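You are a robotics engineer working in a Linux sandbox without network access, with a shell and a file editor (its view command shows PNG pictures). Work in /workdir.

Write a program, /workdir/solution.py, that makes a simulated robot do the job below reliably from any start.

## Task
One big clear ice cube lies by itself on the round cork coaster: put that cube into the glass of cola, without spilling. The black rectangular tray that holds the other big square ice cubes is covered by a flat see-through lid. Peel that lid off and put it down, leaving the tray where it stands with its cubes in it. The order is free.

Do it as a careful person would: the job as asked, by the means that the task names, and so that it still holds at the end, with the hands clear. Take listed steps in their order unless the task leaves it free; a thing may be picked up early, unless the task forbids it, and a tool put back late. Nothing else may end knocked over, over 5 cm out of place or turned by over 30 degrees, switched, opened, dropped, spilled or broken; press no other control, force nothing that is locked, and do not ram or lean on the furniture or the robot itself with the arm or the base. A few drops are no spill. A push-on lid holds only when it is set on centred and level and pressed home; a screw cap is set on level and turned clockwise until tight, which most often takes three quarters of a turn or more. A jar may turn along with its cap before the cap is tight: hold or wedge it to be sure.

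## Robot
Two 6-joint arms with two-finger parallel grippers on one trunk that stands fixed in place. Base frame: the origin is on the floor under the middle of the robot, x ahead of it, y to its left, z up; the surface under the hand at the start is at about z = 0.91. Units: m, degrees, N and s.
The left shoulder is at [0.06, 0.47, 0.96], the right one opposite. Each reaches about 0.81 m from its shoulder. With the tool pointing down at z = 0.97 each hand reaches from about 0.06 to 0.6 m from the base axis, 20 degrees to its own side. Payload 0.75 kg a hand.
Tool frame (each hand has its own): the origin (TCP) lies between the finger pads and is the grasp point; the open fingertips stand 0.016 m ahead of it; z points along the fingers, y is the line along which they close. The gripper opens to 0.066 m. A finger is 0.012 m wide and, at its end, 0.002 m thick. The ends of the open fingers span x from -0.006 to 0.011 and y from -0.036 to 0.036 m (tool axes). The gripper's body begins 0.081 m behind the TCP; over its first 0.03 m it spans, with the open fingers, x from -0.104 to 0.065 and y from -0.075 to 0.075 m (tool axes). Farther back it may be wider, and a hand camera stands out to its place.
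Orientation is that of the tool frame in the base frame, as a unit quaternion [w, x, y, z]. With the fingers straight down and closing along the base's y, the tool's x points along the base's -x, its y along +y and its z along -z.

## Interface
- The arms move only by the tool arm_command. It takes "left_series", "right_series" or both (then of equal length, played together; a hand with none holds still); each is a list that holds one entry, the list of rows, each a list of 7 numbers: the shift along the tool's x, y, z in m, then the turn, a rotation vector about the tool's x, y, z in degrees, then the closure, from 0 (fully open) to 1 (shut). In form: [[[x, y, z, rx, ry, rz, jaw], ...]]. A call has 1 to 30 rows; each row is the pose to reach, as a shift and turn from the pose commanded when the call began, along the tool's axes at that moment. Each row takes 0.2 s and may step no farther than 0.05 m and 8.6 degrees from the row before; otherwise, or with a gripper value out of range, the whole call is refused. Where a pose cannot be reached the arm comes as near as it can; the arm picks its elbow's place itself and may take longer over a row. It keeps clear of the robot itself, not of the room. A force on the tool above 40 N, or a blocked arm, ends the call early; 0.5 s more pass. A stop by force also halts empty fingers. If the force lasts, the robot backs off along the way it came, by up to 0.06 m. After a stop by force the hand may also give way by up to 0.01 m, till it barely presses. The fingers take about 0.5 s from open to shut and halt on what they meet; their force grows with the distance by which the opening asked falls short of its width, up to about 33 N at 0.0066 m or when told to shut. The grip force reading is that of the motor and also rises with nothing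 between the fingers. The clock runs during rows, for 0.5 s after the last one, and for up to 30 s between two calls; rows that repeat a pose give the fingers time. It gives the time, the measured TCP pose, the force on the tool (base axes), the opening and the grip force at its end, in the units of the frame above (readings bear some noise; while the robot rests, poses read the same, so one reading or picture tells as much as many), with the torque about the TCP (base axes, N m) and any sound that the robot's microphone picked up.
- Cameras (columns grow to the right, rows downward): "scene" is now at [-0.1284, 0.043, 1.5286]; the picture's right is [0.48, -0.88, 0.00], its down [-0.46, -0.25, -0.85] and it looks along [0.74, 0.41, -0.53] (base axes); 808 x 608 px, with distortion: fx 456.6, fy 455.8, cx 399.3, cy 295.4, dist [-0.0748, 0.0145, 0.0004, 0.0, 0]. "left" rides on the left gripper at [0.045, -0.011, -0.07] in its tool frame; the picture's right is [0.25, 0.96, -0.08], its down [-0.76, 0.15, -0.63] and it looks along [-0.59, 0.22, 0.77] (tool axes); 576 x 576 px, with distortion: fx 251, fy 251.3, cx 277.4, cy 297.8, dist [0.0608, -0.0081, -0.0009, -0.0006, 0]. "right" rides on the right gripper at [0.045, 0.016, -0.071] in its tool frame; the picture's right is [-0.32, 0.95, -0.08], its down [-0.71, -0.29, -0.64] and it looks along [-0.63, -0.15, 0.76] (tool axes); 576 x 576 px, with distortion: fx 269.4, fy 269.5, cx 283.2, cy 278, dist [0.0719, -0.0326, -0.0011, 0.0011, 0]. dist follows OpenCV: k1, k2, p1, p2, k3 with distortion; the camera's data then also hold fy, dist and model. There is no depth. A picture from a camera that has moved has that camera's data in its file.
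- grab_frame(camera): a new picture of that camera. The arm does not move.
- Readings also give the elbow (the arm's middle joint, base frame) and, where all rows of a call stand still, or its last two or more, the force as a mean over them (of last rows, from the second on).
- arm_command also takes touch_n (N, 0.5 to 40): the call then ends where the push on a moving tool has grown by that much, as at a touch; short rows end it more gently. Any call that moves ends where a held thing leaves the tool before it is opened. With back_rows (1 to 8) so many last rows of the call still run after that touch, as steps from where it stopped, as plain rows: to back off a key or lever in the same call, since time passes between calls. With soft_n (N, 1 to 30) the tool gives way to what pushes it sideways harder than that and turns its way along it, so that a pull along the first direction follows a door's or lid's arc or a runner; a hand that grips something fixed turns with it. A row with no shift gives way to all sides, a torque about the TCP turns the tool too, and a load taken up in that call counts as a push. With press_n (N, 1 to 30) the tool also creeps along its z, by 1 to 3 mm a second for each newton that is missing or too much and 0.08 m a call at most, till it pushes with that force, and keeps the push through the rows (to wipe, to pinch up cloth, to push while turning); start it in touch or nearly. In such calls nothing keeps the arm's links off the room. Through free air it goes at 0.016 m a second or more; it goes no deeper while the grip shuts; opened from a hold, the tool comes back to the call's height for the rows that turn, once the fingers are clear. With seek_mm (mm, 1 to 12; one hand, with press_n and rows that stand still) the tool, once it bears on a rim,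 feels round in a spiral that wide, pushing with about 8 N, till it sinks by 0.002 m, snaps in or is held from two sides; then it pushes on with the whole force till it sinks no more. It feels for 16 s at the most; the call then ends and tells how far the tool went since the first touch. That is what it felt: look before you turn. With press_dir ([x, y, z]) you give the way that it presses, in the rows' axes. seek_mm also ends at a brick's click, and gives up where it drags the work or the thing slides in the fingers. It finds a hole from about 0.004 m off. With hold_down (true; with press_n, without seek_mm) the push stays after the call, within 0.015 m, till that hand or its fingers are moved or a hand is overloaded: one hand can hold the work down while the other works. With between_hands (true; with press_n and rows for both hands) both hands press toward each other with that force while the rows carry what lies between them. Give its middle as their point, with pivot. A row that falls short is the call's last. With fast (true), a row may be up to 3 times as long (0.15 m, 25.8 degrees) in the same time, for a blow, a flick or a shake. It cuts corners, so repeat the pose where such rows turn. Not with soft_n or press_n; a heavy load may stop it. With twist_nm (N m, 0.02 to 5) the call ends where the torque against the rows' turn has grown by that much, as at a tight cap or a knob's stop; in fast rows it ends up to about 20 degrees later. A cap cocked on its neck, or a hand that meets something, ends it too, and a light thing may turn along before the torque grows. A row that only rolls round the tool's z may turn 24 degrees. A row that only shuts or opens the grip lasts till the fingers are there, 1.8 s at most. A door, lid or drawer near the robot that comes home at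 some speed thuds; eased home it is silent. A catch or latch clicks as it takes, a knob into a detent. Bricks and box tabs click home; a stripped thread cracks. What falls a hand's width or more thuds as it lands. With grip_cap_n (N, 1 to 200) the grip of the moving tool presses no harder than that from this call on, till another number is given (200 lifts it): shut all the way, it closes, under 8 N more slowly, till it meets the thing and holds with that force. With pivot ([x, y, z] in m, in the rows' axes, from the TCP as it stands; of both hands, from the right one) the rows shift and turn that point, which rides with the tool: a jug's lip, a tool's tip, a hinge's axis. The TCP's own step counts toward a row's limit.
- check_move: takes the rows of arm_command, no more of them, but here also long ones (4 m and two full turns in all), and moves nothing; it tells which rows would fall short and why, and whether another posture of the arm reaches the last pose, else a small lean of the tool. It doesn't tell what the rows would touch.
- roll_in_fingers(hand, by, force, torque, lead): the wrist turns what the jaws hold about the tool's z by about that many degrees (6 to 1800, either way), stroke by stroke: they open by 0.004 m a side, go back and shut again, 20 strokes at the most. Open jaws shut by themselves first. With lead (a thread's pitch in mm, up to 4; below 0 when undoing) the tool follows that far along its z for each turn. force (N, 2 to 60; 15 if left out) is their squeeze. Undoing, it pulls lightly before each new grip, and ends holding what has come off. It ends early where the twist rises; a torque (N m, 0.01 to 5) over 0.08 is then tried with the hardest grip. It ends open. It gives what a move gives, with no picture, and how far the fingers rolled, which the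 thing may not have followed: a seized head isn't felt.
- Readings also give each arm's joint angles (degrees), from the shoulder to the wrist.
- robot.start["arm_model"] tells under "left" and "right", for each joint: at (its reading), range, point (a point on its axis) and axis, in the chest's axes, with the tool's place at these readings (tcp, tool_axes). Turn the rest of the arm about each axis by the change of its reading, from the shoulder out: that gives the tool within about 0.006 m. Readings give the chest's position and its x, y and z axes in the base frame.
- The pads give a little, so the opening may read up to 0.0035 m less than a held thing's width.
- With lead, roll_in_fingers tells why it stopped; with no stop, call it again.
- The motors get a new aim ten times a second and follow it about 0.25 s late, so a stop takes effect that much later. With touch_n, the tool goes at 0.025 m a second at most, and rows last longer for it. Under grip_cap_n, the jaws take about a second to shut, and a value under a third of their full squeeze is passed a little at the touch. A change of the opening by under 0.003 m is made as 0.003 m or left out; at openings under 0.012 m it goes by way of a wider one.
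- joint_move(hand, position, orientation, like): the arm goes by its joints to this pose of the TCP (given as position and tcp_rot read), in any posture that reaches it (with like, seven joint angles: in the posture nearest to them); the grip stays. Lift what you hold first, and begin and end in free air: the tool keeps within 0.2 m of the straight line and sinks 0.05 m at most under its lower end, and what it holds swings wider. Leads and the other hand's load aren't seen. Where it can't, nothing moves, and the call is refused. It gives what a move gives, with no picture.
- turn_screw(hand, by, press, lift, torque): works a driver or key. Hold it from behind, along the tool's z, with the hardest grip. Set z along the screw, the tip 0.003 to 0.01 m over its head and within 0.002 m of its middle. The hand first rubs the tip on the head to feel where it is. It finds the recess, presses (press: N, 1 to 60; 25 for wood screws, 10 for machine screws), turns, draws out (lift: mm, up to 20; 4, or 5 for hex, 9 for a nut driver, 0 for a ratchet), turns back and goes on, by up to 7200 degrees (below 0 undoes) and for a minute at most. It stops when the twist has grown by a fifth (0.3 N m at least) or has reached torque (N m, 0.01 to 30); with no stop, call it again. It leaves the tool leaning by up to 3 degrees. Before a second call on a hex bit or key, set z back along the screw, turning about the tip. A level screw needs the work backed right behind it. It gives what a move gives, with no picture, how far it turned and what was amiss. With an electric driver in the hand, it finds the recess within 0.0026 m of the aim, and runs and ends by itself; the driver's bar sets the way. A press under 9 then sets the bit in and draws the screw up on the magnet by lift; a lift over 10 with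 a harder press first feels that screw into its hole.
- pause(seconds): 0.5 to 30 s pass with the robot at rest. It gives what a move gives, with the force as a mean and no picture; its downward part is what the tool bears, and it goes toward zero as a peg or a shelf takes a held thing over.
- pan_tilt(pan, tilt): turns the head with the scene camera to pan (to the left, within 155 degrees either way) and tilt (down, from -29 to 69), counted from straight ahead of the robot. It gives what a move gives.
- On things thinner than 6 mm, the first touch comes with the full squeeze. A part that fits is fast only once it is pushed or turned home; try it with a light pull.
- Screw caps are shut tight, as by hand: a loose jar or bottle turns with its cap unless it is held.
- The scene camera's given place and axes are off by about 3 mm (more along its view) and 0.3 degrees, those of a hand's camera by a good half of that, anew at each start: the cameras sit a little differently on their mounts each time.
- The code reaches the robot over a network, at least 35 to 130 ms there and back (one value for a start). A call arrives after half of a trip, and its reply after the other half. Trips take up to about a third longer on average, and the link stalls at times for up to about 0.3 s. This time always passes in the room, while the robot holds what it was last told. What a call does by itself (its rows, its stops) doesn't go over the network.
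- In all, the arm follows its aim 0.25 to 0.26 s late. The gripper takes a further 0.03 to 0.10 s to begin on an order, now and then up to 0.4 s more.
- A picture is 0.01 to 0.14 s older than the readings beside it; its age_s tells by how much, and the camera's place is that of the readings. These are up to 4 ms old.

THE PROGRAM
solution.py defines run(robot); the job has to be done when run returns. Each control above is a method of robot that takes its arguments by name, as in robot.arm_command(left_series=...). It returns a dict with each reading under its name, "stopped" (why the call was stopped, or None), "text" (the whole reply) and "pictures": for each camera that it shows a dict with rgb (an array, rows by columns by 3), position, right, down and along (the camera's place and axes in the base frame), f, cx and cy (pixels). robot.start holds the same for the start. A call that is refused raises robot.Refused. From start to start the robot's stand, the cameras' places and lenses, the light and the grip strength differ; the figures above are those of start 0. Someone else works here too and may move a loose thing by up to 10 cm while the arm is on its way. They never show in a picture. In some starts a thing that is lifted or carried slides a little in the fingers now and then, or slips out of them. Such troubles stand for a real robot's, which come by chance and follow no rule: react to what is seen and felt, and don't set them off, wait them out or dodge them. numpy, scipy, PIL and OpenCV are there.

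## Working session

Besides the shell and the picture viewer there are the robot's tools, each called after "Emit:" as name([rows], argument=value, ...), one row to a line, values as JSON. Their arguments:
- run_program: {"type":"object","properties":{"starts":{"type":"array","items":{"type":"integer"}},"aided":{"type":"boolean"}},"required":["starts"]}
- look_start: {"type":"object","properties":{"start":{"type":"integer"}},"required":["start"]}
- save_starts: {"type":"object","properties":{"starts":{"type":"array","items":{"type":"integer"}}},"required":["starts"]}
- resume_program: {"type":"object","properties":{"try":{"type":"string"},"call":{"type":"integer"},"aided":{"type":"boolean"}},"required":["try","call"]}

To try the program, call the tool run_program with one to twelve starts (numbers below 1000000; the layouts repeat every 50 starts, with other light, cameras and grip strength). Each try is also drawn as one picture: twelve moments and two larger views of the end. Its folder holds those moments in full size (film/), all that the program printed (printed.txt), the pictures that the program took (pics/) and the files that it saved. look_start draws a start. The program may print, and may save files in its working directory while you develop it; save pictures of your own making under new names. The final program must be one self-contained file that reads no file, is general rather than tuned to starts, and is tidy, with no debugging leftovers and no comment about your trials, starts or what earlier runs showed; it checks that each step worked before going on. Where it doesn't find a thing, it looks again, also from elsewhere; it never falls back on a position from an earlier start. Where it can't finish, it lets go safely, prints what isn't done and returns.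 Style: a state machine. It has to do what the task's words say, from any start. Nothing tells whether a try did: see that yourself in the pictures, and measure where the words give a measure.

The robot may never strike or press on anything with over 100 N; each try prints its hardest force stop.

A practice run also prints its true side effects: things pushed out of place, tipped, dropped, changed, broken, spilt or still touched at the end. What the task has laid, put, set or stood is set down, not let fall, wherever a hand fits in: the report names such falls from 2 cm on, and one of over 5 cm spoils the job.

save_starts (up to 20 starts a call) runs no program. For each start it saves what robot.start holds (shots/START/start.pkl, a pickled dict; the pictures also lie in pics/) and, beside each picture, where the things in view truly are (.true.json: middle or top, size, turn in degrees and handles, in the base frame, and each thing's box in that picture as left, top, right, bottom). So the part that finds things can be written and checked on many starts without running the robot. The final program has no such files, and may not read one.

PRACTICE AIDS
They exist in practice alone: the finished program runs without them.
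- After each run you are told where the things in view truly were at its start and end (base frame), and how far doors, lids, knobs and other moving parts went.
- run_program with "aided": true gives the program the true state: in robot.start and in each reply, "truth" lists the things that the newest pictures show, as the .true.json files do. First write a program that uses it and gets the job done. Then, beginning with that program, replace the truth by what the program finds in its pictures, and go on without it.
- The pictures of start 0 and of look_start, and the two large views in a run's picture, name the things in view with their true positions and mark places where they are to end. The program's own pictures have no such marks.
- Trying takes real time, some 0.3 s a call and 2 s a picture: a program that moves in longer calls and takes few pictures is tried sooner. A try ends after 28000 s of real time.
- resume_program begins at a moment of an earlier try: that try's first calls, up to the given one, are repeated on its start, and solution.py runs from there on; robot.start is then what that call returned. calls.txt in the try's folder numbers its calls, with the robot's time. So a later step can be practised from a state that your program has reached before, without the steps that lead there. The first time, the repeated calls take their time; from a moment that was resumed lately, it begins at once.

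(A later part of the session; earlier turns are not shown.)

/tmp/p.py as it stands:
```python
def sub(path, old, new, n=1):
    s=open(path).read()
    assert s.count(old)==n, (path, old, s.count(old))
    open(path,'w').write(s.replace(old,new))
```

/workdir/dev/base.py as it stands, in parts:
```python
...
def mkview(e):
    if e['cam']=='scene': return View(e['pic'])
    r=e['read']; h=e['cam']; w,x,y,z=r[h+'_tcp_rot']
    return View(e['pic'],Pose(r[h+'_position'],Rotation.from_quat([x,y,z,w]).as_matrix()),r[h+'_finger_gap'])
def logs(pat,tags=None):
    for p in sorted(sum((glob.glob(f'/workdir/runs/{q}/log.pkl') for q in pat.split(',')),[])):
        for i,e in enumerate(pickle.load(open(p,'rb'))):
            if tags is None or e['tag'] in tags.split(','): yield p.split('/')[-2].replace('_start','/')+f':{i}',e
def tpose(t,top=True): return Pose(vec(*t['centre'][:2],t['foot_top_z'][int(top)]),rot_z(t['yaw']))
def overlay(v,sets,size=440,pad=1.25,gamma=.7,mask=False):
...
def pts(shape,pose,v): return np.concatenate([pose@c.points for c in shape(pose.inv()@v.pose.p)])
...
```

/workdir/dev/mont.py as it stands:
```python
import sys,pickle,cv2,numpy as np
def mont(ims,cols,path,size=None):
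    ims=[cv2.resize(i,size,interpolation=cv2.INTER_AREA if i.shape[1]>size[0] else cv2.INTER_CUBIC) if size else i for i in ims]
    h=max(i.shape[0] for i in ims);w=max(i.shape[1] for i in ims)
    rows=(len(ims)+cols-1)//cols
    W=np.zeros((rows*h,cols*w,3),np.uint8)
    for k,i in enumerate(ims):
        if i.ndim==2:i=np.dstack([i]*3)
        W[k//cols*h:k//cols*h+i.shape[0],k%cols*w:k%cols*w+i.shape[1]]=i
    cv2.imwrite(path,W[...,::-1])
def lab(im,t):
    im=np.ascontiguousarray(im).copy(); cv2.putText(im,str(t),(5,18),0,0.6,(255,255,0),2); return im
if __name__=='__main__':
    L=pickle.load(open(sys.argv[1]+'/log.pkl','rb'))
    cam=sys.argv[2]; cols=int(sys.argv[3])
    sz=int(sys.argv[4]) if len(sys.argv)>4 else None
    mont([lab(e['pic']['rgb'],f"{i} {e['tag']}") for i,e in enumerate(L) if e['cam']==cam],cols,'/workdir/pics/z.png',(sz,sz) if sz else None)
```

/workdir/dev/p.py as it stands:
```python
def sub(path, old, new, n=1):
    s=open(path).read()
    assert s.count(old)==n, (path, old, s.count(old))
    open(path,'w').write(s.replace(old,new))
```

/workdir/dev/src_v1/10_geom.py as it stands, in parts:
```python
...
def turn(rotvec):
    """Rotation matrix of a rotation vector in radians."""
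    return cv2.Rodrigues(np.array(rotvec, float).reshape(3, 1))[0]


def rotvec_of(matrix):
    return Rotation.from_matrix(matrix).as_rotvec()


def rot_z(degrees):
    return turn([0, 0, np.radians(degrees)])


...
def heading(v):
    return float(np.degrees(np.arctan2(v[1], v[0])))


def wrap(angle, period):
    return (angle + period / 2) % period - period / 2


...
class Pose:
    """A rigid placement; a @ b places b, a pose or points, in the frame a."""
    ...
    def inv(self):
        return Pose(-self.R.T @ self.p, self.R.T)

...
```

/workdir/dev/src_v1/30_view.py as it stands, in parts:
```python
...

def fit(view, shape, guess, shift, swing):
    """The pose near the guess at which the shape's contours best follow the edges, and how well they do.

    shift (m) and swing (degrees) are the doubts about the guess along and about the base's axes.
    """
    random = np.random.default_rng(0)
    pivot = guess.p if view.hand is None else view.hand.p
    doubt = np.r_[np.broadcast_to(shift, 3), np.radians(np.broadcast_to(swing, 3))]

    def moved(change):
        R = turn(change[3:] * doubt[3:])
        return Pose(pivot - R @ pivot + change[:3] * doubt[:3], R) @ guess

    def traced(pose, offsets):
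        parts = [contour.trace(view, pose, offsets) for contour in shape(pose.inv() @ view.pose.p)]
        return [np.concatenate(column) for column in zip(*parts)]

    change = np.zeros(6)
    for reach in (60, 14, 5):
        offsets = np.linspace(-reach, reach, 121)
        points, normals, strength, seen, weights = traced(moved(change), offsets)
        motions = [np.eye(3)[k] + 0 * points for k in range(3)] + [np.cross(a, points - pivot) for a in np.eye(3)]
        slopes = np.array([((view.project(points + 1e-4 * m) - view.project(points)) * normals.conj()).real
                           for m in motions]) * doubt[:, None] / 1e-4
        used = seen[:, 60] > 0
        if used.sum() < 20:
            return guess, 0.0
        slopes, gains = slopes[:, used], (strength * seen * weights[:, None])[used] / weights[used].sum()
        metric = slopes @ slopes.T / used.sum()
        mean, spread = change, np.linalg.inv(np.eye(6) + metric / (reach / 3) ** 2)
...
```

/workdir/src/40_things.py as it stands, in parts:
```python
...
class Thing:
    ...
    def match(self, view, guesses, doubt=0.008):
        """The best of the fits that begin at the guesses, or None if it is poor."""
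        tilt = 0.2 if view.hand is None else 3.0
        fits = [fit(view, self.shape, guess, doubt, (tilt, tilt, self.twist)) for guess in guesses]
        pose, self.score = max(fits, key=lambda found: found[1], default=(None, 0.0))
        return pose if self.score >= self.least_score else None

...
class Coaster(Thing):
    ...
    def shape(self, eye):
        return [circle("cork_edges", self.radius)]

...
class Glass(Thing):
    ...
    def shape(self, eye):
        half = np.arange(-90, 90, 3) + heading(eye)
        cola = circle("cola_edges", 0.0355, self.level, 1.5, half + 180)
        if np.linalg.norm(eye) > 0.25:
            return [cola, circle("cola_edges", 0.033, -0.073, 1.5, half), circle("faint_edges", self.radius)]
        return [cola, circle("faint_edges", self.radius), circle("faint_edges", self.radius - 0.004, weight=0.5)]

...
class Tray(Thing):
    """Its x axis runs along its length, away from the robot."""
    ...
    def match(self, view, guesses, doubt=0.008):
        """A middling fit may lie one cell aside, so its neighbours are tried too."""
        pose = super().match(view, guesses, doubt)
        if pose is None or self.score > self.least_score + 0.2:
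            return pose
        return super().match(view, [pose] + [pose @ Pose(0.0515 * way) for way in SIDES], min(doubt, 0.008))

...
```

Emit:
run_program(starts=[474,452,262,269,506,513], aided=true)

```text
start 474: the program ran to its end; ended at 677 s after 244 calls; force stops 0; side effects: none; picture: runs/045_start474/film.png
truly, at the start (base frame, m): big ice cube in the cola middle [0.406, -0.158, 0.928], turned -108.0 degrees; glass of cola middle [0.472, 0.261, 0.948], turned -75.0 degrees; big-cube ice tray middle [0.527, 0.037, 0.927], turned -4.0 degrees; coaster middle [0.406, -0.158, 0.905], turned -108.0 degrees; lid of the big-cube ice tray middle [0.527, 0.037, 0.952], turned -4.0 degrees; domed top of the ice ball mould middle [0.633, -0.198, 0.942], turned -66.0 degrees
truly, at the end (base frame, m): glass of cola middle [0.471, 0.261, 0.948], turned -75.0 degrees; big-cube ice tray middle [0.533, 0.042, 0.927], turned -2.0 degrees; lid of the spare ice tray middle [0.584, -0.488, 0.952], turned -90.0 degrees; spare ice tray middle [0.584, -0.488, 0.927], turned -90.0 degrees; window handle middle [0.55, 0.655, 1.418], turned to 0.0 degrees (shut 0.0, open 90.0); coaster middle [0.406, -0.158, 0.905], turned -108.0 degrees
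truly, parts that move: window handle turns from 0 (shut) to 90 (open) degrees: 0 at the start, 0 to 0 on the way, 0 at the end; top drawer unit drawer slides from 0 (shut) to 475 (open) mm: 0 at the start, 0 to 0 on the way, 0 at the end; second drawer unit drawer slides from 0 (shut) to 475 (open) mm: 0 at the start, 0 to 0 on the way, 0 at the end; left unit drawer slides from 0 (shut) to 475 (open) mm: 0 at the start, 0 to 0 on the way, 0 at the end; ice bucket handle turns from 93 (shut) to -93 (open) degrees: 93 at the start, 93 to 93 on the way, 93 at the end; floor of the far left cell of the big-cube ice tra slides from 0 (shut) to 30 (open) mm: -0 at the start, -0 to -0 on the way, -0 at the end

start 452: the program ran to its end; ended at 278 s after 134 calls; force stops 1, the hardest at 40 N; side effects: none; picture: runs/045_start452/film.png
truly, at the start (base frame, m): big ice cube in the cola middle [0.468, -0.108, 0.932], turned -96.0 degrees; glass of cola middle [0.51, 0.31, 0.952], turned -91.0 degrees; big-cube ice tray middle [0.573, 0.093, 0.931], turned 0.0 degrees; lid of the big-cube ice tray middle [0.573, 0.093, 0.956], turned 0.0 degrees; lid of the spare ice tray middle [0.664, -0.427, 0.956], turned -86.0 degrees; spare ice tray middle [0.664, -0.427, 0.931], turned -86.0 degrees; coaster middle [0.468, -0.108, 0.909], turned -96.0 degrees
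truly, at the end (base frame, m): big ice cube in the cola middle [0.512, 0.312, 0.956], turned -136.0 degrees; glass of cola middle [0.51, 0.31, 0.952], turned -91.0 degrees; big-cube ice tray middle [0.563, 0.09, 0.931], turned -1.0 degrees; lid of the big-cube ice tray middle [0.584, 0.474, 0.909], turned 2.0 degrees; lid of the spare ice tray middle [0.664, -0.427, 0.956], turned -86.0 degrees; spare ice tray middle [0.664, -0.427, 0.931], turned -86.0 degrees
truly, parts that move: window handle turns from 0 (shut) to 90 (open) degrees: 0 at the start, 0 to 0 on the way, 0 at the end; top drawer unit drawer slides from 0 (shut) to 475 (open) mm: 0 at the start, 0 to 0 on the way, 0 at the end; second drawer unit drawer slides from 0 (shut) to 475 (open) mm: 0 at the start, 0 to 0 on the way, 0 at the end; left unit drawer slides from 0 (shut) to 475 (open) mm: 0 at the start, 0 to 0 on the way, 0 at the end; wall cupboard light button slides from 0 (shut) to 2 (open) mm: -0 at the start, -0 to -0 on the way, -0 at the end; floor of the far left cell of the big-cube ice tra slides from 0 (shut) to 30 (open) mm: -0 at the start, -0 to -0 on the way, -0 at the end
FIND_GLASS: the left arm was stopped: stopped in row 4 (left hand): the force on the tool passed its limit at 40 N (the readings are from after the stop); the commanded pose is now the measured one

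start 262: the program ran to its end; ended at 286 s after 134 calls; force stops 0; side effects: none; picture: runs/045_start262/film.png
truly, at the start (base frame, m): big ice cube in the cola middle [0.495, 0.106, 0.942], turned -69.0 degrees; glass of cola middle [0.541, 0.52, 0.961], turned -71.0 degrees; big-cube ice tray middle [0.592, 0.327, 0.941], turned 5.0 degrees; lid of the big-cube ice tray middle [0.592, 0.327, 0.965], turned 5.0 degrees; coaster middle [0.495, 0.106, 0.918], turned -69.0 degrees
truly, at the end (base frame, m): big ice cube in the cola middle [0.547, 0.522, 0.966], turned 140.0 degrees; glass of cola middle [0.541, 0.52, 0.961], turned -71.0 degrees; big-cube ice tray middle [0.579, 0.33, 0.941], turned 6.0 degrees; floor of the far left cell of the big-cube ice tra middle [0.525, 0.35, 0.917], slid to -0.0 (shut 0.0, open 0.03); big ice cube middle [0.531, 0.3, 0.941], turned 6.0 degrees; big ice cube middle [0.577, 0.355, 0.941], turned 6.0 degrees; lid of the big-cube ice tray middle [0.498, 0.686, 0.918], turned 25.0 degrees; big ice cube middle [0.582, 0.305, 0.941], turned 6.0 degrees; big ice cube middle [0.627, 0.36, 0.941], turned 6.0 degrees; big ice cube middle [0.634, 0.31, 0.941], turned 6.0 degrees
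truly, parts that move: top drawer unit drawer slides from 0 (shut) to 475 (open) mm: 0 at the start, 0 to 0 on the way, 0 at the end; second drawer unit drawer slides from 0 (shut) to 475 (open) mm: 0 at the start, 0 to 0 on the way, 0 at the end; left unit drawer slides from 0 (shut) to 475 (open) mm: 0 at the start, 0 to 0 on the way, 0 at the end; window handle turns from 0 (shut) to 90 (open) degrees: 0 at the start, 0 to 0 on the way, 0 at the end; floor of the far left cell of the big-cube ice tra slides from 0 (shut) to 30 (open) mm: -0 at the start, -0 to -0 on the way, -0 at the end

start 269: the program ran to its end; ended at 275 s after 133 calls; force stops 0; side effects: none; picture: runs/045_start269/film.png
truly, at the start (base frame, m): big ice cube in the cola middle [0.538, -0.059, 0.938], turned -88.0 degrees; glass of cola middle [0.543, 0.367, 0.958], turned -87.0 degrees; big-cube ice tray middle [0.632, 0.146, 0.937], turned 6.0 degrees; lid of the big-cube ice tray middle [0.632, 0.146, 0.962], turned 6.0 degrees
truly, at the end (base frame, m): glass of cola middle [0.542, 0.366, 0.958], turned -87.0 degrees; big-cube ice tray middle [0.623, 0.15, 0.937], turned 7.0 degrees
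truly, parts that move: top drawer unit drawer slides from 0 (shut) to 475 (open) mm: 0 at the start, 0 to 0 on the way, 0 at the end; second drawer unit drawer slides from 0 (shut) to 475 (open) mm: 0 at the start, 0 to 0 on the way, 0 at the end; left unit drawer slides from 0 (shut) to 475 (open) mm: 0 at the start, 0 to 0 on the way, 0 at the end; ice bucket handle turns from 93 (shut) to -93 (open) degrees: 93 at the start, 93 to 93 on the way, 93 at the end; floor of the far left cell of the big-cube ice tra slides from 0 (shut) to 30 (open) mm: -0 at the start, -0 to -0 on the way, -0 at the end

start 506: the program ran to its end; ended at 206 s after 111 calls; force stops 0; side effects: none; picture: runs/045_start506/film.png
truly, at the start (base frame, m): big ice cube in the cola middle [0.458, 0.067, 0.943], turned -116.0 degrees; glass of cola middle [0.574, 0.495, 0.962], turned -104.0 degrees; big-cube ice tray middle [0.606, 0.257, 0.942], turned -7.0 degrees; kitchen scale tare button middle [0.547, -0.628, 0.935], slid to -0.0 (shut 0.0, open 0.002); right unit drawer middle [0.488, -0.477, 0.786], slid to 0.0 (shut 0.0, open 0.475); lid of the big-cube ice tray middle [0.606, 0.257, 0.967], turned -7.0 degrees; kitchen scale middle [0.639, -0.583, 0.925], turned -97.0 degrees; coaster middle [0.458, 0.067, 0.919], turned -116.0 degrees; lid of the spare ice tray middle [0.635, -0.27, 0.967], turned -93.0 degrees; spare ice tray middle [0.635, -0.27, 0.942], turned -93.0 degrees
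truly, at the end (base frame, m): glass of cola middle [0.573, 0.498, 0.962], turned -104.0 degrees; big-cube ice tray middle [0.617, 0.255, 0.942], turned -5.0 degrees; kitchen scale tare button middle [0.547, -0.628, 0.935], slid to -0.0 (shut 0.0, open 0.002); floor of the far left cell of the big-cube ice tra middle [0.568, 0.285, 0.918], slid to -0.0 (shut 0.0, open 0.03); big ice cube middle [0.564, 0.234, 0.942], turned -5.0 degrees; right unit drawer middle [0.488, -0.477, 0.786], slid to 0.0 (shut 0.0, open 0.475); kitchen scale middle [0.639, -0.583, 0.925], turned -97.0 degrees; big ice cube middle [0.62, 0.281, 0.942], turned -5.0 degrees
truly, parts that move: kitchen scale tare button slides from 0 (shut) to 2 (open) mm: -0 at the start, -0 to -0 on the way, -0 at the end; right unit drawer slides from 0 (shut) to 475 (open) mm: 0 at the start, 0 to 0 on the way, 0 at the end; top drawer unit drawer slides from 0 (shut) to 475 (open) mm: 0 at the start, 0 to 0 on the way, 0 at the end; second drawer unit drawer slides from 0 (shut) to 475 (open) mm: 0 at the start, 0 to 0 on the way, 0 at the end; left unit drawer slides from 0 (shut) to 475 (open) mm: 0 at the start, 0 to 0 on the way, 0 at the end; ice bucket handle turns from 93 (shut) to -93 (open) degrees: 93 at the start, 93 to 93 on the way, 93 at the end; window handle turns from 0 (shut) to 90 (open) degrees: 0 at the start, 0 to 0 on the way, 0 at the end; floor of the far left cell of the big-cube ice tra slides from 0 (shut) to 30 (open) mm: -0 at the start, -0 to -0 on the way, -0 at the end

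start 513: the program ran to its end; ended at 672 s after 243 calls; force stops 0; side effects: none; picture: runs/045_start513/film.png
truly, at the start (base frame, m): big ice cube in the cola middle [0.493, -0.039, 0.93], turned -91.0 degrees; glass of cola middle [0.604, 0.369, 0.949], turned -100.0 degrees; big-cube ice tray middle [0.618, 0.153, 0.929], turned -4.0 degrees; lid of the big-cube ice tray middle [0.618, 0.153, 0.954], turned -4.0 degrees; lid of the spare ice tray middle [0.667, -0.372, 0.954], turned -90.0 degrees; spare ice tray middle [0.667, -0.372, 0.929], turned -90.0 degrees
truly, at the end (base frame, m): glass of cola middle [0.604, 0.369, 0.949], turned -100.0 degrees; big-cube ice tray middle [0.611, 0.151, 0.929], turned -6.0 degrees; lid of the big-cube ice tray middle [0.632, 0.549, 0.906], turned 9.0 degrees; lid of the spare ice tray middle [0.667, -0.372, 0.954], turned -90.0 degrees
truly, parts that move: top drawer unit drawer slides from 0 (shut) to 475 (open) mm: 0 at the start, 0 to 0 on the way, 0 at the end; second drawer unit drawer slides from 0 (shut) to 475 (open) mm: 0 at the start, 0 to 0 on the way, 0 at the end; left unit drawer slides from 0 (shut) to 475 (open) mm: 0 at the start, 0 to 0 on the way, 0 at the end; window handle turns from 0 (shut) to 90 (open) degrees: 0 at the start, 0 to 0 on the way, 0 at the end; floor of the far left cell of the big-cube ice tra slides from 0 (shut) to 30 (open) mm: -0 at the start, -0 to -0 on the way, -0 at the end
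```

```bash
cd /workdir && python3 dev/sm.py 045
```

```text
262; spot .59,.65,.01,.59,.45!,.03; v3; grip 3 2 11 y0 t0 lean 16; gl .60,.65; rel -3 -2 -12 F21; w.00,.00; ice 2.13; tr .64,.59,.57,.48; [0.6 1.2 0.8 1.  0.5 0.6] 5; [1.6 2.  1.6 1.5 1.5 1.3] 5; catch 4.3,0.8 g2.4; waits 11; tilt 7; place -60 360 -51 y26; end tray -13 4 -25 y1 t0 [-51 -0] | lid -62 366 -48 y20 t0 [-51 -45]
269; spot .56,.62,.07,.57,.46!,.08; v3; grip -12 2 19 y1 t1 lean 60; gl .61,.58; rel 0 -3 -14 F9; w.00,.00; ice 2.60; tr .71,.69,.64,.53; [0.6 1.2 0.9 0.9 0.8 0.7] 5; [1.2 2.2 1.8 1.7 1.7 1.6] 5; catch 0.7 g2.1; waits 10; tilt 10; place 60 340 -51 y-23; end tray -9 5 -25 y1 t0 [-50 0] | lid 77 331 -48 y-32 t0 [-50 -45]
452; spot .59,.59,.01,.59,.59,.02,.59,.40!,.02; v3; grip -7 3 14 y1 t0 lean 53; gl .63,.56; rel 0 4 -12 F19; w.00,.00; ice 2.47; tr .71,.67,.62,.52; [0.9 1.2 1.  0.8 0.8 0.5] 5; [1.3 2.2 1.8 1.6 1.7 1.6] 5; catch 0.8 g2.4; waits 8; tilt 7; place 0 380 -51 y-0; end tray -10 -3 -25 y-1 t0 [-50 0] | lid 11 381 -47 y2 t0 [-50 -45]
       35 find_glass   !!! Setback('the left arm was stopped: stopped in row 4 (left hand): the force on the tool passed its limit at 40 N (the readings are from after the stop); the commanded po
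474; spot .60,.60,.03,.60,.45!,.04; v4; grip -4 -5 12 y-2 t0 lean 59; gl .60,.50; rel -2 0 -15 F18; w.00,.00; ice 2.62; tr .73,.68,.60,.57; [0.9 1.2 0.9 0.8 0.7 0.6] 5; [1.8 2.2 1.8 1.7 1.7 1.7] 5; catch -0.1 g2.1; waits 67; tilt 9; place 120 300 -51 y-38; end tray 6 5 -25 y2 t0 [-50 0] | lid 120 303 -48 y-35 t0 [-50 -45]
506; spot .63,.63,.04,.64,.44!,.06; v3; grip 1 -2 15 y-3 t0 lean 14; gl .56,.55; rel 0 4 -16 F18; w.00,.00; ice 2.09; tr .63,.58,.58,.44; [0.6 1.2 0.8 0.9 0.4 0.5] 5; [1.3 1.9 1.4 1.4 1.3 1.3] 5; catch 0.3 g2.4; waits 0; tilt 5; place 20 400 -51 y-8; end tray 11 -1 -25 y2 t0 [-51 -0] | lid 13 416 -48 y1 t0 [-51 -45]
513; spot .57,.67,.99,.57,.46!,.03; v4; grip -3 0 15 y1 t0 lean 43; gl .60,.49; rel 1 1 -18 F18; w.00,.00; ice 2.74; tr .60,.66,.61,.46; [0.5 1.1 0.8 0.8 0.4 0.5] 5; [1.1 2.3 1.4 1.3 1.4 1.5] 5; catch 0.1 g2.3; waits 67; tilt 6; place -20 380 -51 y7; end tray -7 -2 -25 y-2 t0 [-51 -1] | lid -14 396 -48 y13 t0 [-51 -45]
```

```bash
cd /workdir && grep -B4 -A2 '!!!' runs/045_start452/say.txt | cut -c1-150; for s in 474 513; do grep -E "peel_lid" runs/045_start$s/say.txt | sed -E 's/ peel_lid +//; s/g[0-9.]+ el[0-9]+ //; s/ #[0-9]+//' | paste - - | awk 'NR<24 || NR%8==0' | cut -c1-150; echo; done
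```

```text
  26 take_cube    votes 0 0 20 y80 0.48 lead 0.26 true y84
  29 take_cube    g66.0 el38 F-1 cube in tool -7 2 14 y-1 t0 lean 53 | cube-rim -42 -418 -66
  32 take_cube    g40.5 el38 F-1 cube in tool -6 3 14 y2 t0 lean 53 | cube-rim -41 -419 -66
  34 take_cube    g40.5 el39 F-2 cube in tool -7 3 14 y1 t0 lean 53 | cube-rim -39 -410 -44
  35 find_glass   !!! Setback('the left arm was stopped: stopped in row 4 (left hand): the force on the tool passed its limit at 40 N (the readings ar
  39 back_off     g40.5 el47 F-1 cube in tool -7 3 14 y1 t1 lean 53 | cube-rim -39 -375 -4
  43 choose       g40.5 el93 F7 cube in tool -5 -1 16 y-8 t43 lean 14 | cube-rim -116 54 129
 116F-10 tip -59 2 27 | tray -1 1 -25 y0 t0 [-50 0] | lid 2 1 19 y0 t0 [-4 42]	 116pitch 0.1
 119F2 tip -50 1 38 | tray -1 1 -25 y0 t0 [-50 0] | lid 3 1 25 y0 t0 [-4 54]	 119pitch -0.1
 122F1 tip -37 0 44 | tray -1 1 -25 y0 t0 [-50 0] | lid 2 1 28 y0 t0 [-4 60]	 122pitch -0.6
 124F-7 tip -38 0 47 | tray -1 1 -25 y0 t0 [-50 0] | lid 2 1 29 y0 t1 [-6 64]	 124pitch -0.9
 126F-14 tip -38 0 48 | tray -1 1 -24 y0 t0 [-50 1] | lid 3 1 29 y0 t2 [-5 64]	 126pitch -0.5
 127F-14 tip -38 0 50 | tray -0 1 -22 y0 t2 [-50 5] | lid 4 1 31 y0 t3 [-5 68]	 127pitch 1.3
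 130F-8 tip -24 -2 51 | tray 5 -1 -23 y0 t2 [-50 4] | lid 9 -0 31 y0 t3 [-5 68]	 130pitch 1.1
 134F-10 tip -5 -2 52 | tray 28 1 -21 y0 t2 [-50 7] | lid 33 0 32 y0 t4 [-5 70]	 134pitch 2.6
 136F-10 tip -4 -2 61 | tray 31 1 -14 y0 t9 [-51 24] | lid 39 1 36 y0 t10 [-6 78]	 136pitch 7.4
 143wait F-10 tip -4 -2 61 | tray 31 1 -15 y0 t8 [-51 23] | lid 38 2 36 y0 t10 [-6 78]	 143pitch 7.5
 150wait F-11 tip -4 -1 61 | tray 30 1 -15 y0 t7 [-51 19] | lid 37 2 36 y0 t10 [-6 78]	 150pitch 6.6
 156wait F-8 tip -3 -1 61 | tray 27 1 -25 y0 t0 [-50 0] | lid 49 1 18 y0 t38 [-40 78]	 156pitch 9.5
 163wait F-8 tip -3 -1 62 | tray 27 1 -25 y0 t0 [-50 0] | lid 49 1 18 y0 t38 [-40 78]	 163pitch 9.7
 170wait F-8 tip -3 -1 62 | tray 27 1 -25 y0 t0 [-50 0] | lid 49 1 18 y0 t38 [-40 78]	 170pitch 9.8
 177wait F-7 tip -3 -1 62 | tray 27 1 -25 y0 t0 [-50 0] | lid 50 1 18 y0 t38 [-40 78]	 177pitch 9.9
 184wait F-8 tip -3 -1 62 | tray 27 1 -25 y0 t0 [-50 0] | lid 50 1 19 y0 t38 [-40 78]	 184pitch 9.5
 191wait F-8 tip -3 -1 62 | tray 27 1 -25 y0 t0 [-50 0] | lid 50 1 19 y0 t38 [-40 78]	 191pitch 9.6
 198wait F-8 tip -3 -1 62 | tray 27 1 -25 y0 t0 [-50 0] | lid 50 1 19 y0 t38 [-40 78]	 198pitch 9.8
 204wait F-8 tip -3 -1 62 | tray 27 1 -25 y0 t0 [-50 0] | lid 50 1 19 y0 t38 [-40 78]	 204pitch 9.4
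 211wait F-7 tip -3 -1 62 | tray 27 1 -25 y0 t0 [-50 0] | lid 50 1 19 y0 t38 [-40 78]	 211pitch 9.5
 218wait F-8 tip -3 -1 62 | tray 27 1 -25 y0 t0 [-50 0] | lid 50 1 19 y0 t38 [-40 78]	 218pitch 8.9
 225wait F-5 tip -3 -1 62 | tray 27 1 -25 y0 t0 [-50 0] | lid 50 1 19 y0 t38 [-40 78]	 225pitch 8.9
 232wait F-6 tip -3 -1 62 | tray 27 1 -25 y0 t0 [-50 0] | lid 50 1 19 y0 t38 [-40 80]	 232pitch 9.0
 239wait F-6 tip -3 -1 62 | tray 27 1 -25 y0 t0 [-50 0] | lid 50 1 19 y0 t38 [-40 80]	 240F2 tip -1 2 69 | tray 20 3 -25 y1 t0 [-50 0] | lid 47 4 20 y
 288pitch 9.7	 295wait F2 tip 0 1 69 | tray 20 3 -25 y1 t0 [-50 0] | lid 49 4 19 y1 t47 [-46 86]
 345F-12 tip -1 2 70 | tray 19 4 -25 y1 t0 [-50 0] | lid 49 5 20 y1 t48 [-46 86]	 345pitch 9.5
 399wait F-9 tip -1 2 71 | tray 19 4 -25 y1 t0 [-50 0] | lid 50 5 21 y1 t50 [-45 88]	 399pitch 8.5
 449pitch 9.4	 456wait F-11 tip -0 2 78 | tray 11 5 -25 y2 t0 [-50 0] | lid 48 5 23 y1 t58 [-48 94]
 504pitch 8.7	 511wait F-9 tip 0 2 79 | tray 11 5 -25 y2 t0 [-50 0] | lid 49 5 24 y1 t59 [-47 96]
 560wait F-11 tip 0 2 84 | tray 7 4 -25 y2 t0 [-50 0] | lid 47 5 27 y2 t63 [-45 100]	 560pitch 9.3
 606F2 tip 5 2 89 | tray 6 5 -25 y2 t0 [-50 0] | lid 49 5 30 y2 t68 [-44 106]	 606pitch 9.0

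 114F-4 tip -59 1 31 | tray -4 1 -25 y0 t0 [-51 -1] | lid -1 1 21 y0 t0 [-5 46]	 114pitch 1.1
 117F0 tip -47 1 41 | tray -4 1 -25 y0 t0 [-51 -1] | lid 0 0 26 y0 t0 [-4 56]	 117pitch 1.8
 120F-2 tip -34 2 45 | tray -4 1 -25 y0 t0 [-51 -1] | lid 0 0 28 y0 t0 [-4 62]	 120pitch 2.3
 122F-10 tip -36 2 47 | tray -4 1 -25 y0 t0 [-51 0] | lid -0 1 29 y0 t1 [-5 64]	 122pitch 2.6
 124F-11 tip -37 2 49 | tray -3 1 -23 y0 t1 [-51 3] | lid 1 1 30 y0 t2 [-5 66]	 124pitch 3.6
 131wait F-12 tip -37 1 49 | tray -3 1 -24 y0 t1 [-51 2] | lid 1 1 30 y0 t2 [-5 66]	 131pitch 3.7
 138wait F-11 tip -37 1 49 | tray -3 1 -24 y0 t1 [-51 1] | lid 0 0 30 y0 t2 [-5 66]	 138pitch 3.6
 144wait F-12 tip -37 1 49 | tray -3 1 -25 y0 t0 [-51 0] | lid 1 0 30 y0 t2 [-5 66]	 144pitch 3.5
 151wait F-12 tip -37 1 49 | tray -4 1 -25 y0 t0 [-51 -1] | lid 0 0 31 y0 t2 [-5 66]	 151pitch 3.3
 158wait F-9 tip -37 1 50 | tray -4 1 -25 y0 t0 [-51 -1] | lid 1 0 31 y0 t3 [-5 66]	 158pitch 3.2
 165wait F-8 tip -36 2 53 | tray -3 1 -25 y0 t0 [-51 -1] | lid 18 0 19 y0 t27 [-30 70]	 165pitch 3.2
 172wait F-7 tip -36 2 53 | tray -3 1 -25 y0 t0 [-51 -1] | lid 18 0 19 y0 t27 [-30 70]	 172pitch 3.2
 179wait F-6 tip -36 2 53 | tray -3 1 -25 y0 t0 [-51 -1] | lid 18 0 19 y0 t27 [-30 70]	 179pitch 3.2
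 186wait F-6 tip -36 2 53 | tray -3 1 -25 y0 t0 [-51 -1] | lid 18 0 19 y0 t27 [-30 70]	 186pitch 3.1
 193wait F-7 tip -36 2 53 | tray -3 1 -25 y0 t0 [-51 -1] | lid 18 0 19 y0 t27 [-30 70]	 193pitch 3.2
 200wait F-6 tip -36 2 53 | tray -3 1 -25 y0 t0 [-51 -1] | lid 18 0 19 y0 t27 [-30 70]	 200pitch 3.3
 207wait F-7 tip -36 2 54 | tray -3 1 -25 y0 t0 [-51 -1] | lid 18 0 19 y0 t27 [-30 70]	 207pitch 3.2
 214wait F-6 tip -36 2 54 | tray -3 1 -25 y0 t0 [-51 -1] | lid 18 0 19 y0 t27 [-30 70]	 214pitch 3.2
 221wait F-6 tip -36 2 54 | tray -3 1 -25 y0 t0 [-51 -1] | lid 18 0 19 y0 t27 [-30 70]	 221pitch 3.2
 228wait F-7 tip -36 2 54 | tray -3 1 -25 y0 t0 [-51 -1] | lid 18 0 19 y0 t27 [-30 70]	 229F-10 tip -36 2 57 | tray -5 1 -25 y0 t0 [-51 -1] | lid 17 0
 229pitch 3.3	 236wait F-9 tip -36 2 57 | tray -5 1 -25 y0 t0 [-51 -1] | lid 18 0 20 y0 t31 [-33 74]
 236pitch 3.2	 243wait F-8 tip -36 2 57 | tray -5 1 -25 y0 t0 [-51 -1] | lid 18 0 20 y0 t31 [-33 74]
 243pitch 3.2	 250wait F-9 tip -36 2 57 | tray -5 1 -25 y0 t0 [-51 -1] | lid 18 0 20 y0 t31 [-33 74]
 250pitch 3.2	 257wait F-8 tip -36 2 57 | tray -5 1 -25 y0 t0 [-51 -1] | lid 18 0 20 y0 t31 [-33 74]
 305pitch 3.1	 312wait F-8 tip -36 2 58 | tray -5 1 -25 y0 t0 [-51 -1] | lid 18 0 20 y0 t32 [-32 74]
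 364wait F-2 tip -18 1 60 | tray -5 1 -25 y0 t0 [-51 -1] | lid 21 -1 21 y0 t30 [-34 78]	 364pitch 3.4
 419wait F-3 tip -19 1 60 | tray -5 1 -25 y0 t0 [-51 -1] | lid 25 -0 20 y1 t32 [-36 76]	 419pitch 3.4
 470pitch 3.4	 477wait F-3 tip -1 1 62 | tray -4 -0 -25 y0 t0 [-51 -1] | lid 28 -1 21 y1 t32 [-36 80]
 526pitch 3.5	 532wait F-3 tip -1 1 62 | tray -4 -0 -25 y0 t0 [-51 -1] | lid 30 -1 21 y1 t32 [-36 80]
 582wait F-6 tip -0 2 67 | tray -4 -0 -25 y0 t0 [-51 -1] | lid 45 -1 19 y1 t43 [-45 84]	 582pitch 3.6
 608F-2 tip 4 1 86 | tray -10 -1 -19 y0 t4 [-51 12] | lid 46 -2 30 y2 t58 [-41 104]	 608pitch -0.2
```

```bash
cd /workdir && cat > dev/u3.py <<'EOF'
exec(open('dev/base.py').read())
ims=[]
for run,idx in (('045_start474',(0,9,10,13)),('045_start513',(0,6,13,-8)),('045_start269',(0,8,20,-8))):
    L=[(n,e) for n,e in logs(run,'catch_lid,peel_lid') if e['cam']=='right']
    t=Tray(); v=mkview(L[0][1]); P=tpose(L[0][1]['truth'][T_TRAY]); P=Pose(P.p,rot_z(wrap(heading(P.R[:,0]),180))); P=t.match(v,[P],.012)
    for i in idx:
        n,e=L[i]; v=mkview(e)
        ims.append(lab(overlay(v,[(pts(t.shape,P,v),(0,255,0))],size=400,pad=1.5),n+f" t{e['truth'][T_TRAY]['tilt']}"))
mont(ims,4,Z)
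EOF
python3 dev/u3.py
```

```text
(no output)
```

View /workdir/pics/z.png

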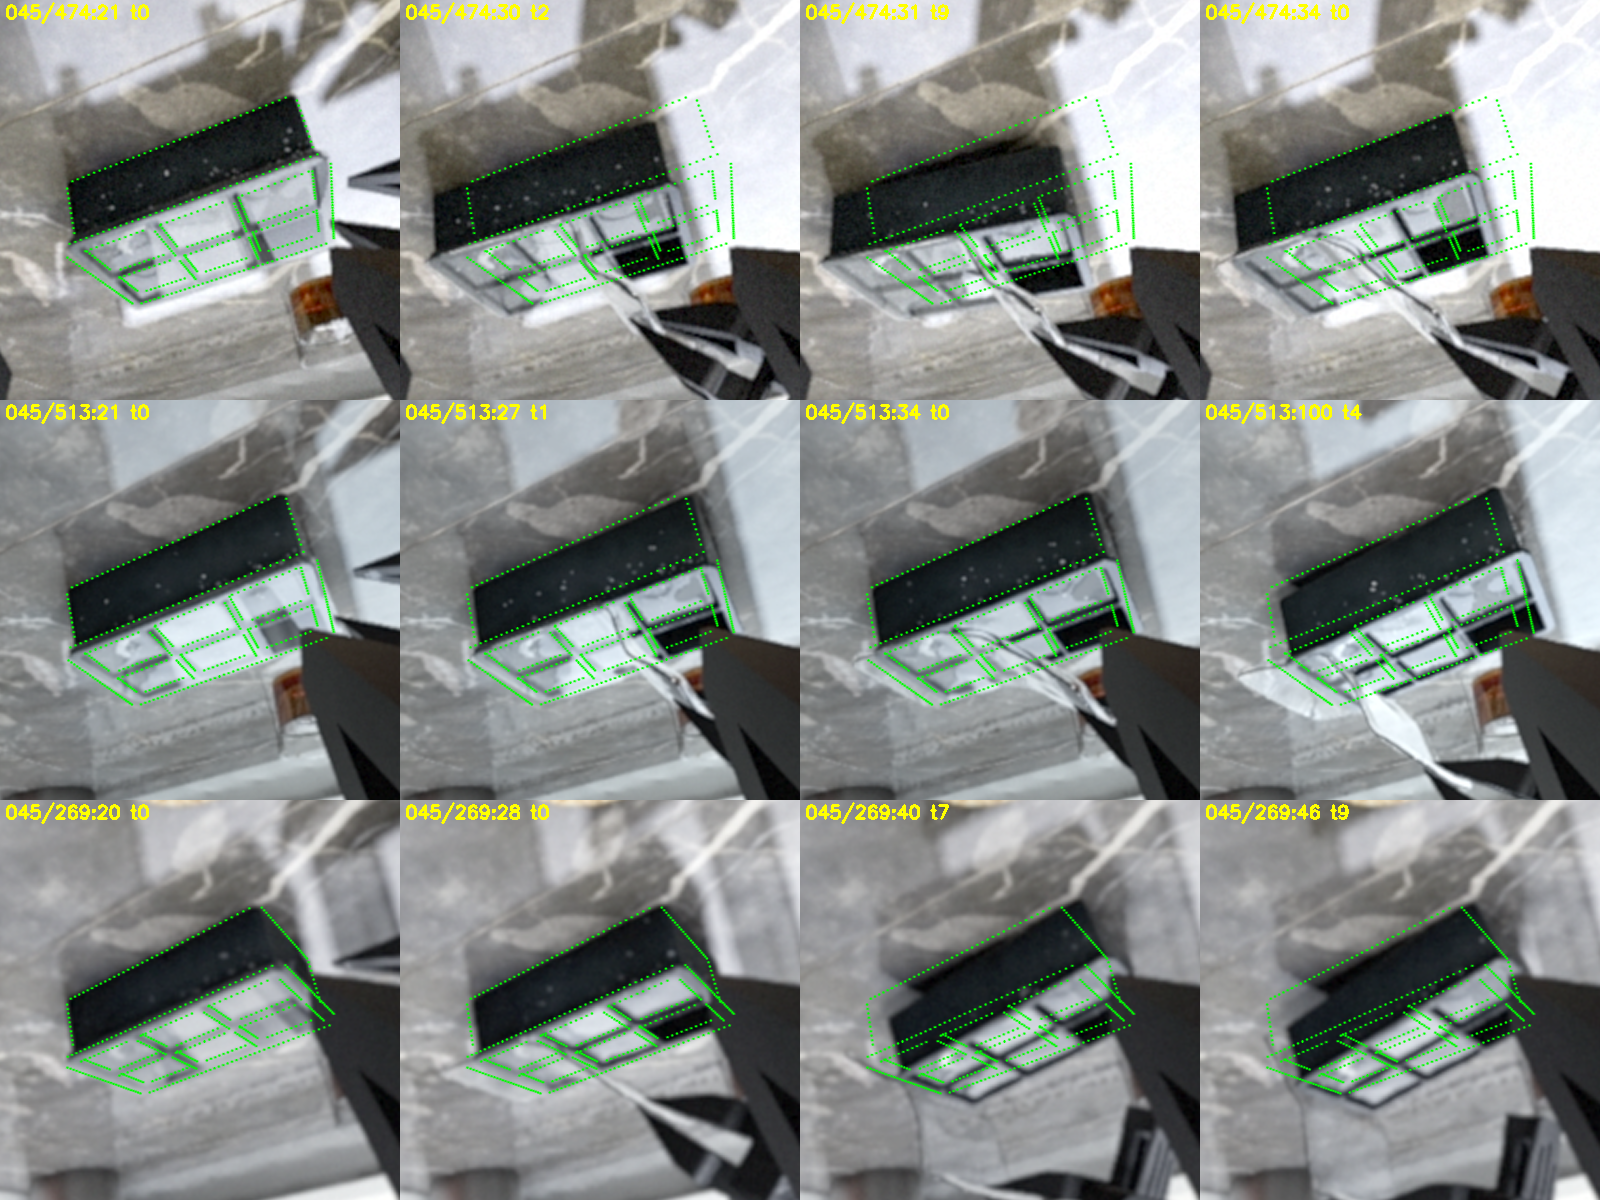

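```bash
cd /workdir && cat > /tmp/e.py <<'EOF'
exec(open('/workdir/dev/p.py').read())
V='src/30_view.py'
sub(V,'''def fit(view, shape, guess, shift, swing):''','''def fit(view, shape, guess, frame, shift, swing):''')
sub(V,'''along and about the base's axes.''','''along and about the frame's axes.''')
sub(V,'''    pivot = guess.p if view.hand is None else view.hand.p
''','')
sub(V,'''        R = turn(change[3:] * doubt[3:])
        return Pose(pivot - R @ pivot + change[:3] * doubt[:3], R) @ guess
''','''        return frame @ Pose(change[:3] * doubt[:3], turn(change[3:] * doubt[3:])) @ frame.inv() @ guess
''')
sub(V,'''[np.eye(3)[k] + 0 * points for k in range(3)] + [np.cross(a, points - pivot) for a in np.eye(3)]''','''[*frame.R.T] + [np.cross(axis, points - frame.p) for axis in frame.R.T]''')
sub('src/40_things.py','''fits = [fit(view, self.shape, guess, doubt, (tilt, tilt, self.twist)) for guess in guesses]''','''fits = [fit(view, self.shape, guess, Pose((view.hand or guess).p), doubt, (tilt, tilt, self.twist))
                for guess in guesses]''')
EOF
python3 /tmp/e.py; cat > dev/u4.py <<'EOF'
exec(open('dev/base.py').read())
t=Tray()
def nofoot(eye): return [c for c in t.shape(eye) if np.abs(c.points[:,2]+t.height).max()>1e-4]
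def wall(eye): return [c for c in nofoot(eye) if c.weight>1.5]
def wall2(eye):
    C=nofoot(eye)
    for c in C: c.weight=c.weight*(3 if c.weight>1.5 else 1)
    return C
def one(shape):
    def f(v,rest,flat): return fit(v,shape,flat,flat,(.01,.003,.004),(.2,4,.5))
    return f
def hinge(shape,yaw=.7):
    def f(v,rest,flat): return max((fit(v,shape,flat,flat@Pose([x,0,-t.height]),(.01,.003,.0002),(.2,4,yaw)) for x in (-.075,.075)),key=lambda r:r[1])
    return f
M={'full':one(t.shape),'nofoot':one(nofoot),'wall':one(wall),'wall2':one(wall2),'h_full':hinge(t.shape),'h_nofoot':hinge(nofoot),'h_wall2':hinge(wall2)}
for run in sys.argv[1].split(','):
    L=[(n,e) for n,e in logs(run,'catch_lid,peel_lid') if e['cam']=='right']
    v=mkview(L[0][1]); P=tpose(L[0][1]['truth'][T_TRAY]); P=Pose(P.p,rot_z(wrap(heading(P.R[:,0]),180))); P=t.match(v,[P],.012)
    K=[]; last=None
    for n,e in L[1:]:
        T=e['truth']; key=(T[T_TRAY]['tilt'],T[T_LID]['tilt']//8,round(T[T_LID]['centre'][2]*100))
        if key!=last: K.append((mkview(e),T[T_TRAY]['tilt']*(1 if T[T_LID]['tilt']<20 else -1)))
        last=key
    tr=np.array([k[1] for k in K]); print(run,len(K),flush=True); print('   true    ',' '.join(f'{x:2.0f}' for x in tr))
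    for name,f in M.items():
        flat=P; o=[]; t0=time.time(); rest=f(v,P,P)[0]; flat=rest
        for vv,_ in K:
            Q,s=f(vv,rest,flat); D=rest.inv()@Q; o.append(np.degrees(rotvec_of(D.R)[1])); flat=rest@Pose(D.p*[1,0,0])
        o=np.array(o); print(f'   {name:8s}',' '.join(f'{x:2.0f}' for x in o) if len(sys.argv)>2 else '',f'rms {np.std(o-tr):.1f} max {np.abs(o-tr).max():.1f} flatmax {np.abs(o[tr==0]).max():.1f} {(time.time()-t0)/len(K):.2f}s',flush=True)
EOF
export OMP_NUM_THREADS=1; (python3 dev/u4.py 045_start474,045_start513,045_start269 > /tmp/a.txt & python3 dev/u4.py 045_start452,045_start262,045_start506,044_start474 > /tmp/b.txt; wait); cat /tmp/a.txt /tmp/b.txt
```

```text
045_start474 22
   true      0  0  0  2  9  8  7  0  0  0  0  0  0  0  0  0  0  0  0  0  0  0
   full      rms 1.8 max 7.1 flatmax 1.1 0.35s
   nofoot    rms 0.4 max 1.1 flatmax 1.1 0.24s
   wall      rms 0.5 max 0.9 flatmax 0.9 0.05s
   wall2     rms 0.5 max 0.9 flatmax 0.9 0.23s
   h_full    rms 0.5 max 0.9 flatmax 0.9 0.53s
   h_nofoot  rms 0.6 max 0.9 flatmax 0.9 0.50s
   h_wall2   rms 0.7 max 1.0 flatmax 1.0 0.49s
045_start513 23
   true      0  0  1  0  0  0  0  0  0  0  0  0  0 -2 -3 -4 -4 -6  0  0  0  0  0
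   full      rms 0.8 max 2.9 flatmax 1.2 0.32s
   nofoot    rms 0.5 max 2.0 flatmax 2.0 0.24s
   wall      rms 0.3 max 0.8 flatmax 0.6 0.06s
   wall2     rms 0.4 max 1.7 flatmax 1.7 0.23s
   h_full    rms 0.9 max 3.1 flatmax 1.0 0.51s
   h_nofoot  rms 0.6 max 1.8 flatmax 1.8 0.45s
   h_wall2   rms 1.1 max 1.6 flatmax 1.6 0.46s
045_start269 24
   true      0  0  0  0  0  0  0 -1 -2 -2 -3 -4 -5 -7 -7 -6 -10 -9 -9 -8 -7  0  0  0
   full      rms 0.3 max 1.2 flatmax 1.2 0.28s
   nofoot    rms 0.4 max 1.3 flatmax 1.1 0.20s
   wall      rms 0.6 max 1.5 flatmax 1.0 0.06s
   wall2     rms 0.5 max 1.4 flatmax 1.0 0.21s
   h_full    rms 0.4 max 1.2 flatmax 1.2 0.48s
   h_nofoot  rms 0.4 max 1.3 flatmax 1.1 0.41s
   h_wall2   rms 0.5 max 1.2 flatmax 1.0 0.41s
045_start452 26
   true      0  0  0  0  0  0  0  0 -3 -4 -6 -7 -6 -6 -5 -4 -5 -4 -5 -4 -2 -2  0  0  0  0
   full      rms 1.6 max 5.8 flatmax 0.7 0.33s
   nofoot    rms 0.7 max 3.0 flatmax 3.0 0.23s
   wall      rms 0.3 max 0.9 flatmax 0.6 0.06s
   wall2     rms 0.3 max 0.8 flatmax 0.6 0.23s
   h_full    rms 0.7 max 1.9 flatmax 0.4 0.53s
   h_nofoot  rms 0.6 max 1.4 flatmax 1.3 0.49s
   h_wall2   rms 1.2 max 1.8 flatmax 1.4 0.49s
045_start262 23
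   true      5  0  0  0  0  0  0  0 -1 -2 -4 -4 -5 -7 -6 -5 -7 -6  0  0  0  0  0
   full      rms 0.4 max 1.3 flatmax 1.3 0.34s
   nofoot    rms 0.4 max 1.6 flatmax 1.5 0.25s
   wall      rms 0.3 max 1.9 flatmax 1.7 0.07s
   wall2     rms 0.3 max 1.7 flatmax 1.4 0.24s
   h_full    rms 0.3 max 1.1 flatmax 1.0 0.53s
   h_nofoot  rms 0.3 max 1.2 flatmax 1.2 0.48s
   h_wall2   rms 0.3 max 1.3 flatmax 1.0 0.47s
045_start506 18
   true      0  0  0  0  0  0  0  0 -1 -2 -3 -3 -5  0  0  0  0  0
   full      rms 1.5 max 4.8 flatmax 0.8 0.26s
   nofoot    rms 1.1 max 3.5 flatmax 1.2 0.20s
   wall      rms 1.0 max 2.9 flatmax 0.8 0.05s
   wall2     rms 1.1 max 3.0 flatmax 0.9 0.20s
   h_full    rms 1.2 max 2.8 flatmax 1.3 0.44s
   h_nofoot  rms 1.3 max 3.3 flatmax 1.5 0.39s
   h_wall2   rms 1.1 max 2.7 flatmax 1.0 0.38s
044_start474 28
   true      4  0  0  0  4  3  0  0  0 -1 -2 -4 -6 -5 -7 -7 -6 -5 -4 -6 -6 -5 -4  0  0  0  0  0
   full      rms 0.3 max 0.8 flatmax 0.4 0.29s
   nofoot    rms 0.3 max 0.7 flatmax 0.5 0.22s
   wall      rms 0.5 max 0.8 flatmax 0.8 0.05s
   wall2     rms 0.4 max 0.7 flatmax 0.7 0.24s
   h_full    rms 0.4 max 0.9 flatmax 0.8 0.52s
   h_nofoot  rms 0.4 max 1.1 flatmax 0.8 0.50s
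   h_wall2   rms 0.5 max 0.9 flatmax 0.9 0.48s
```

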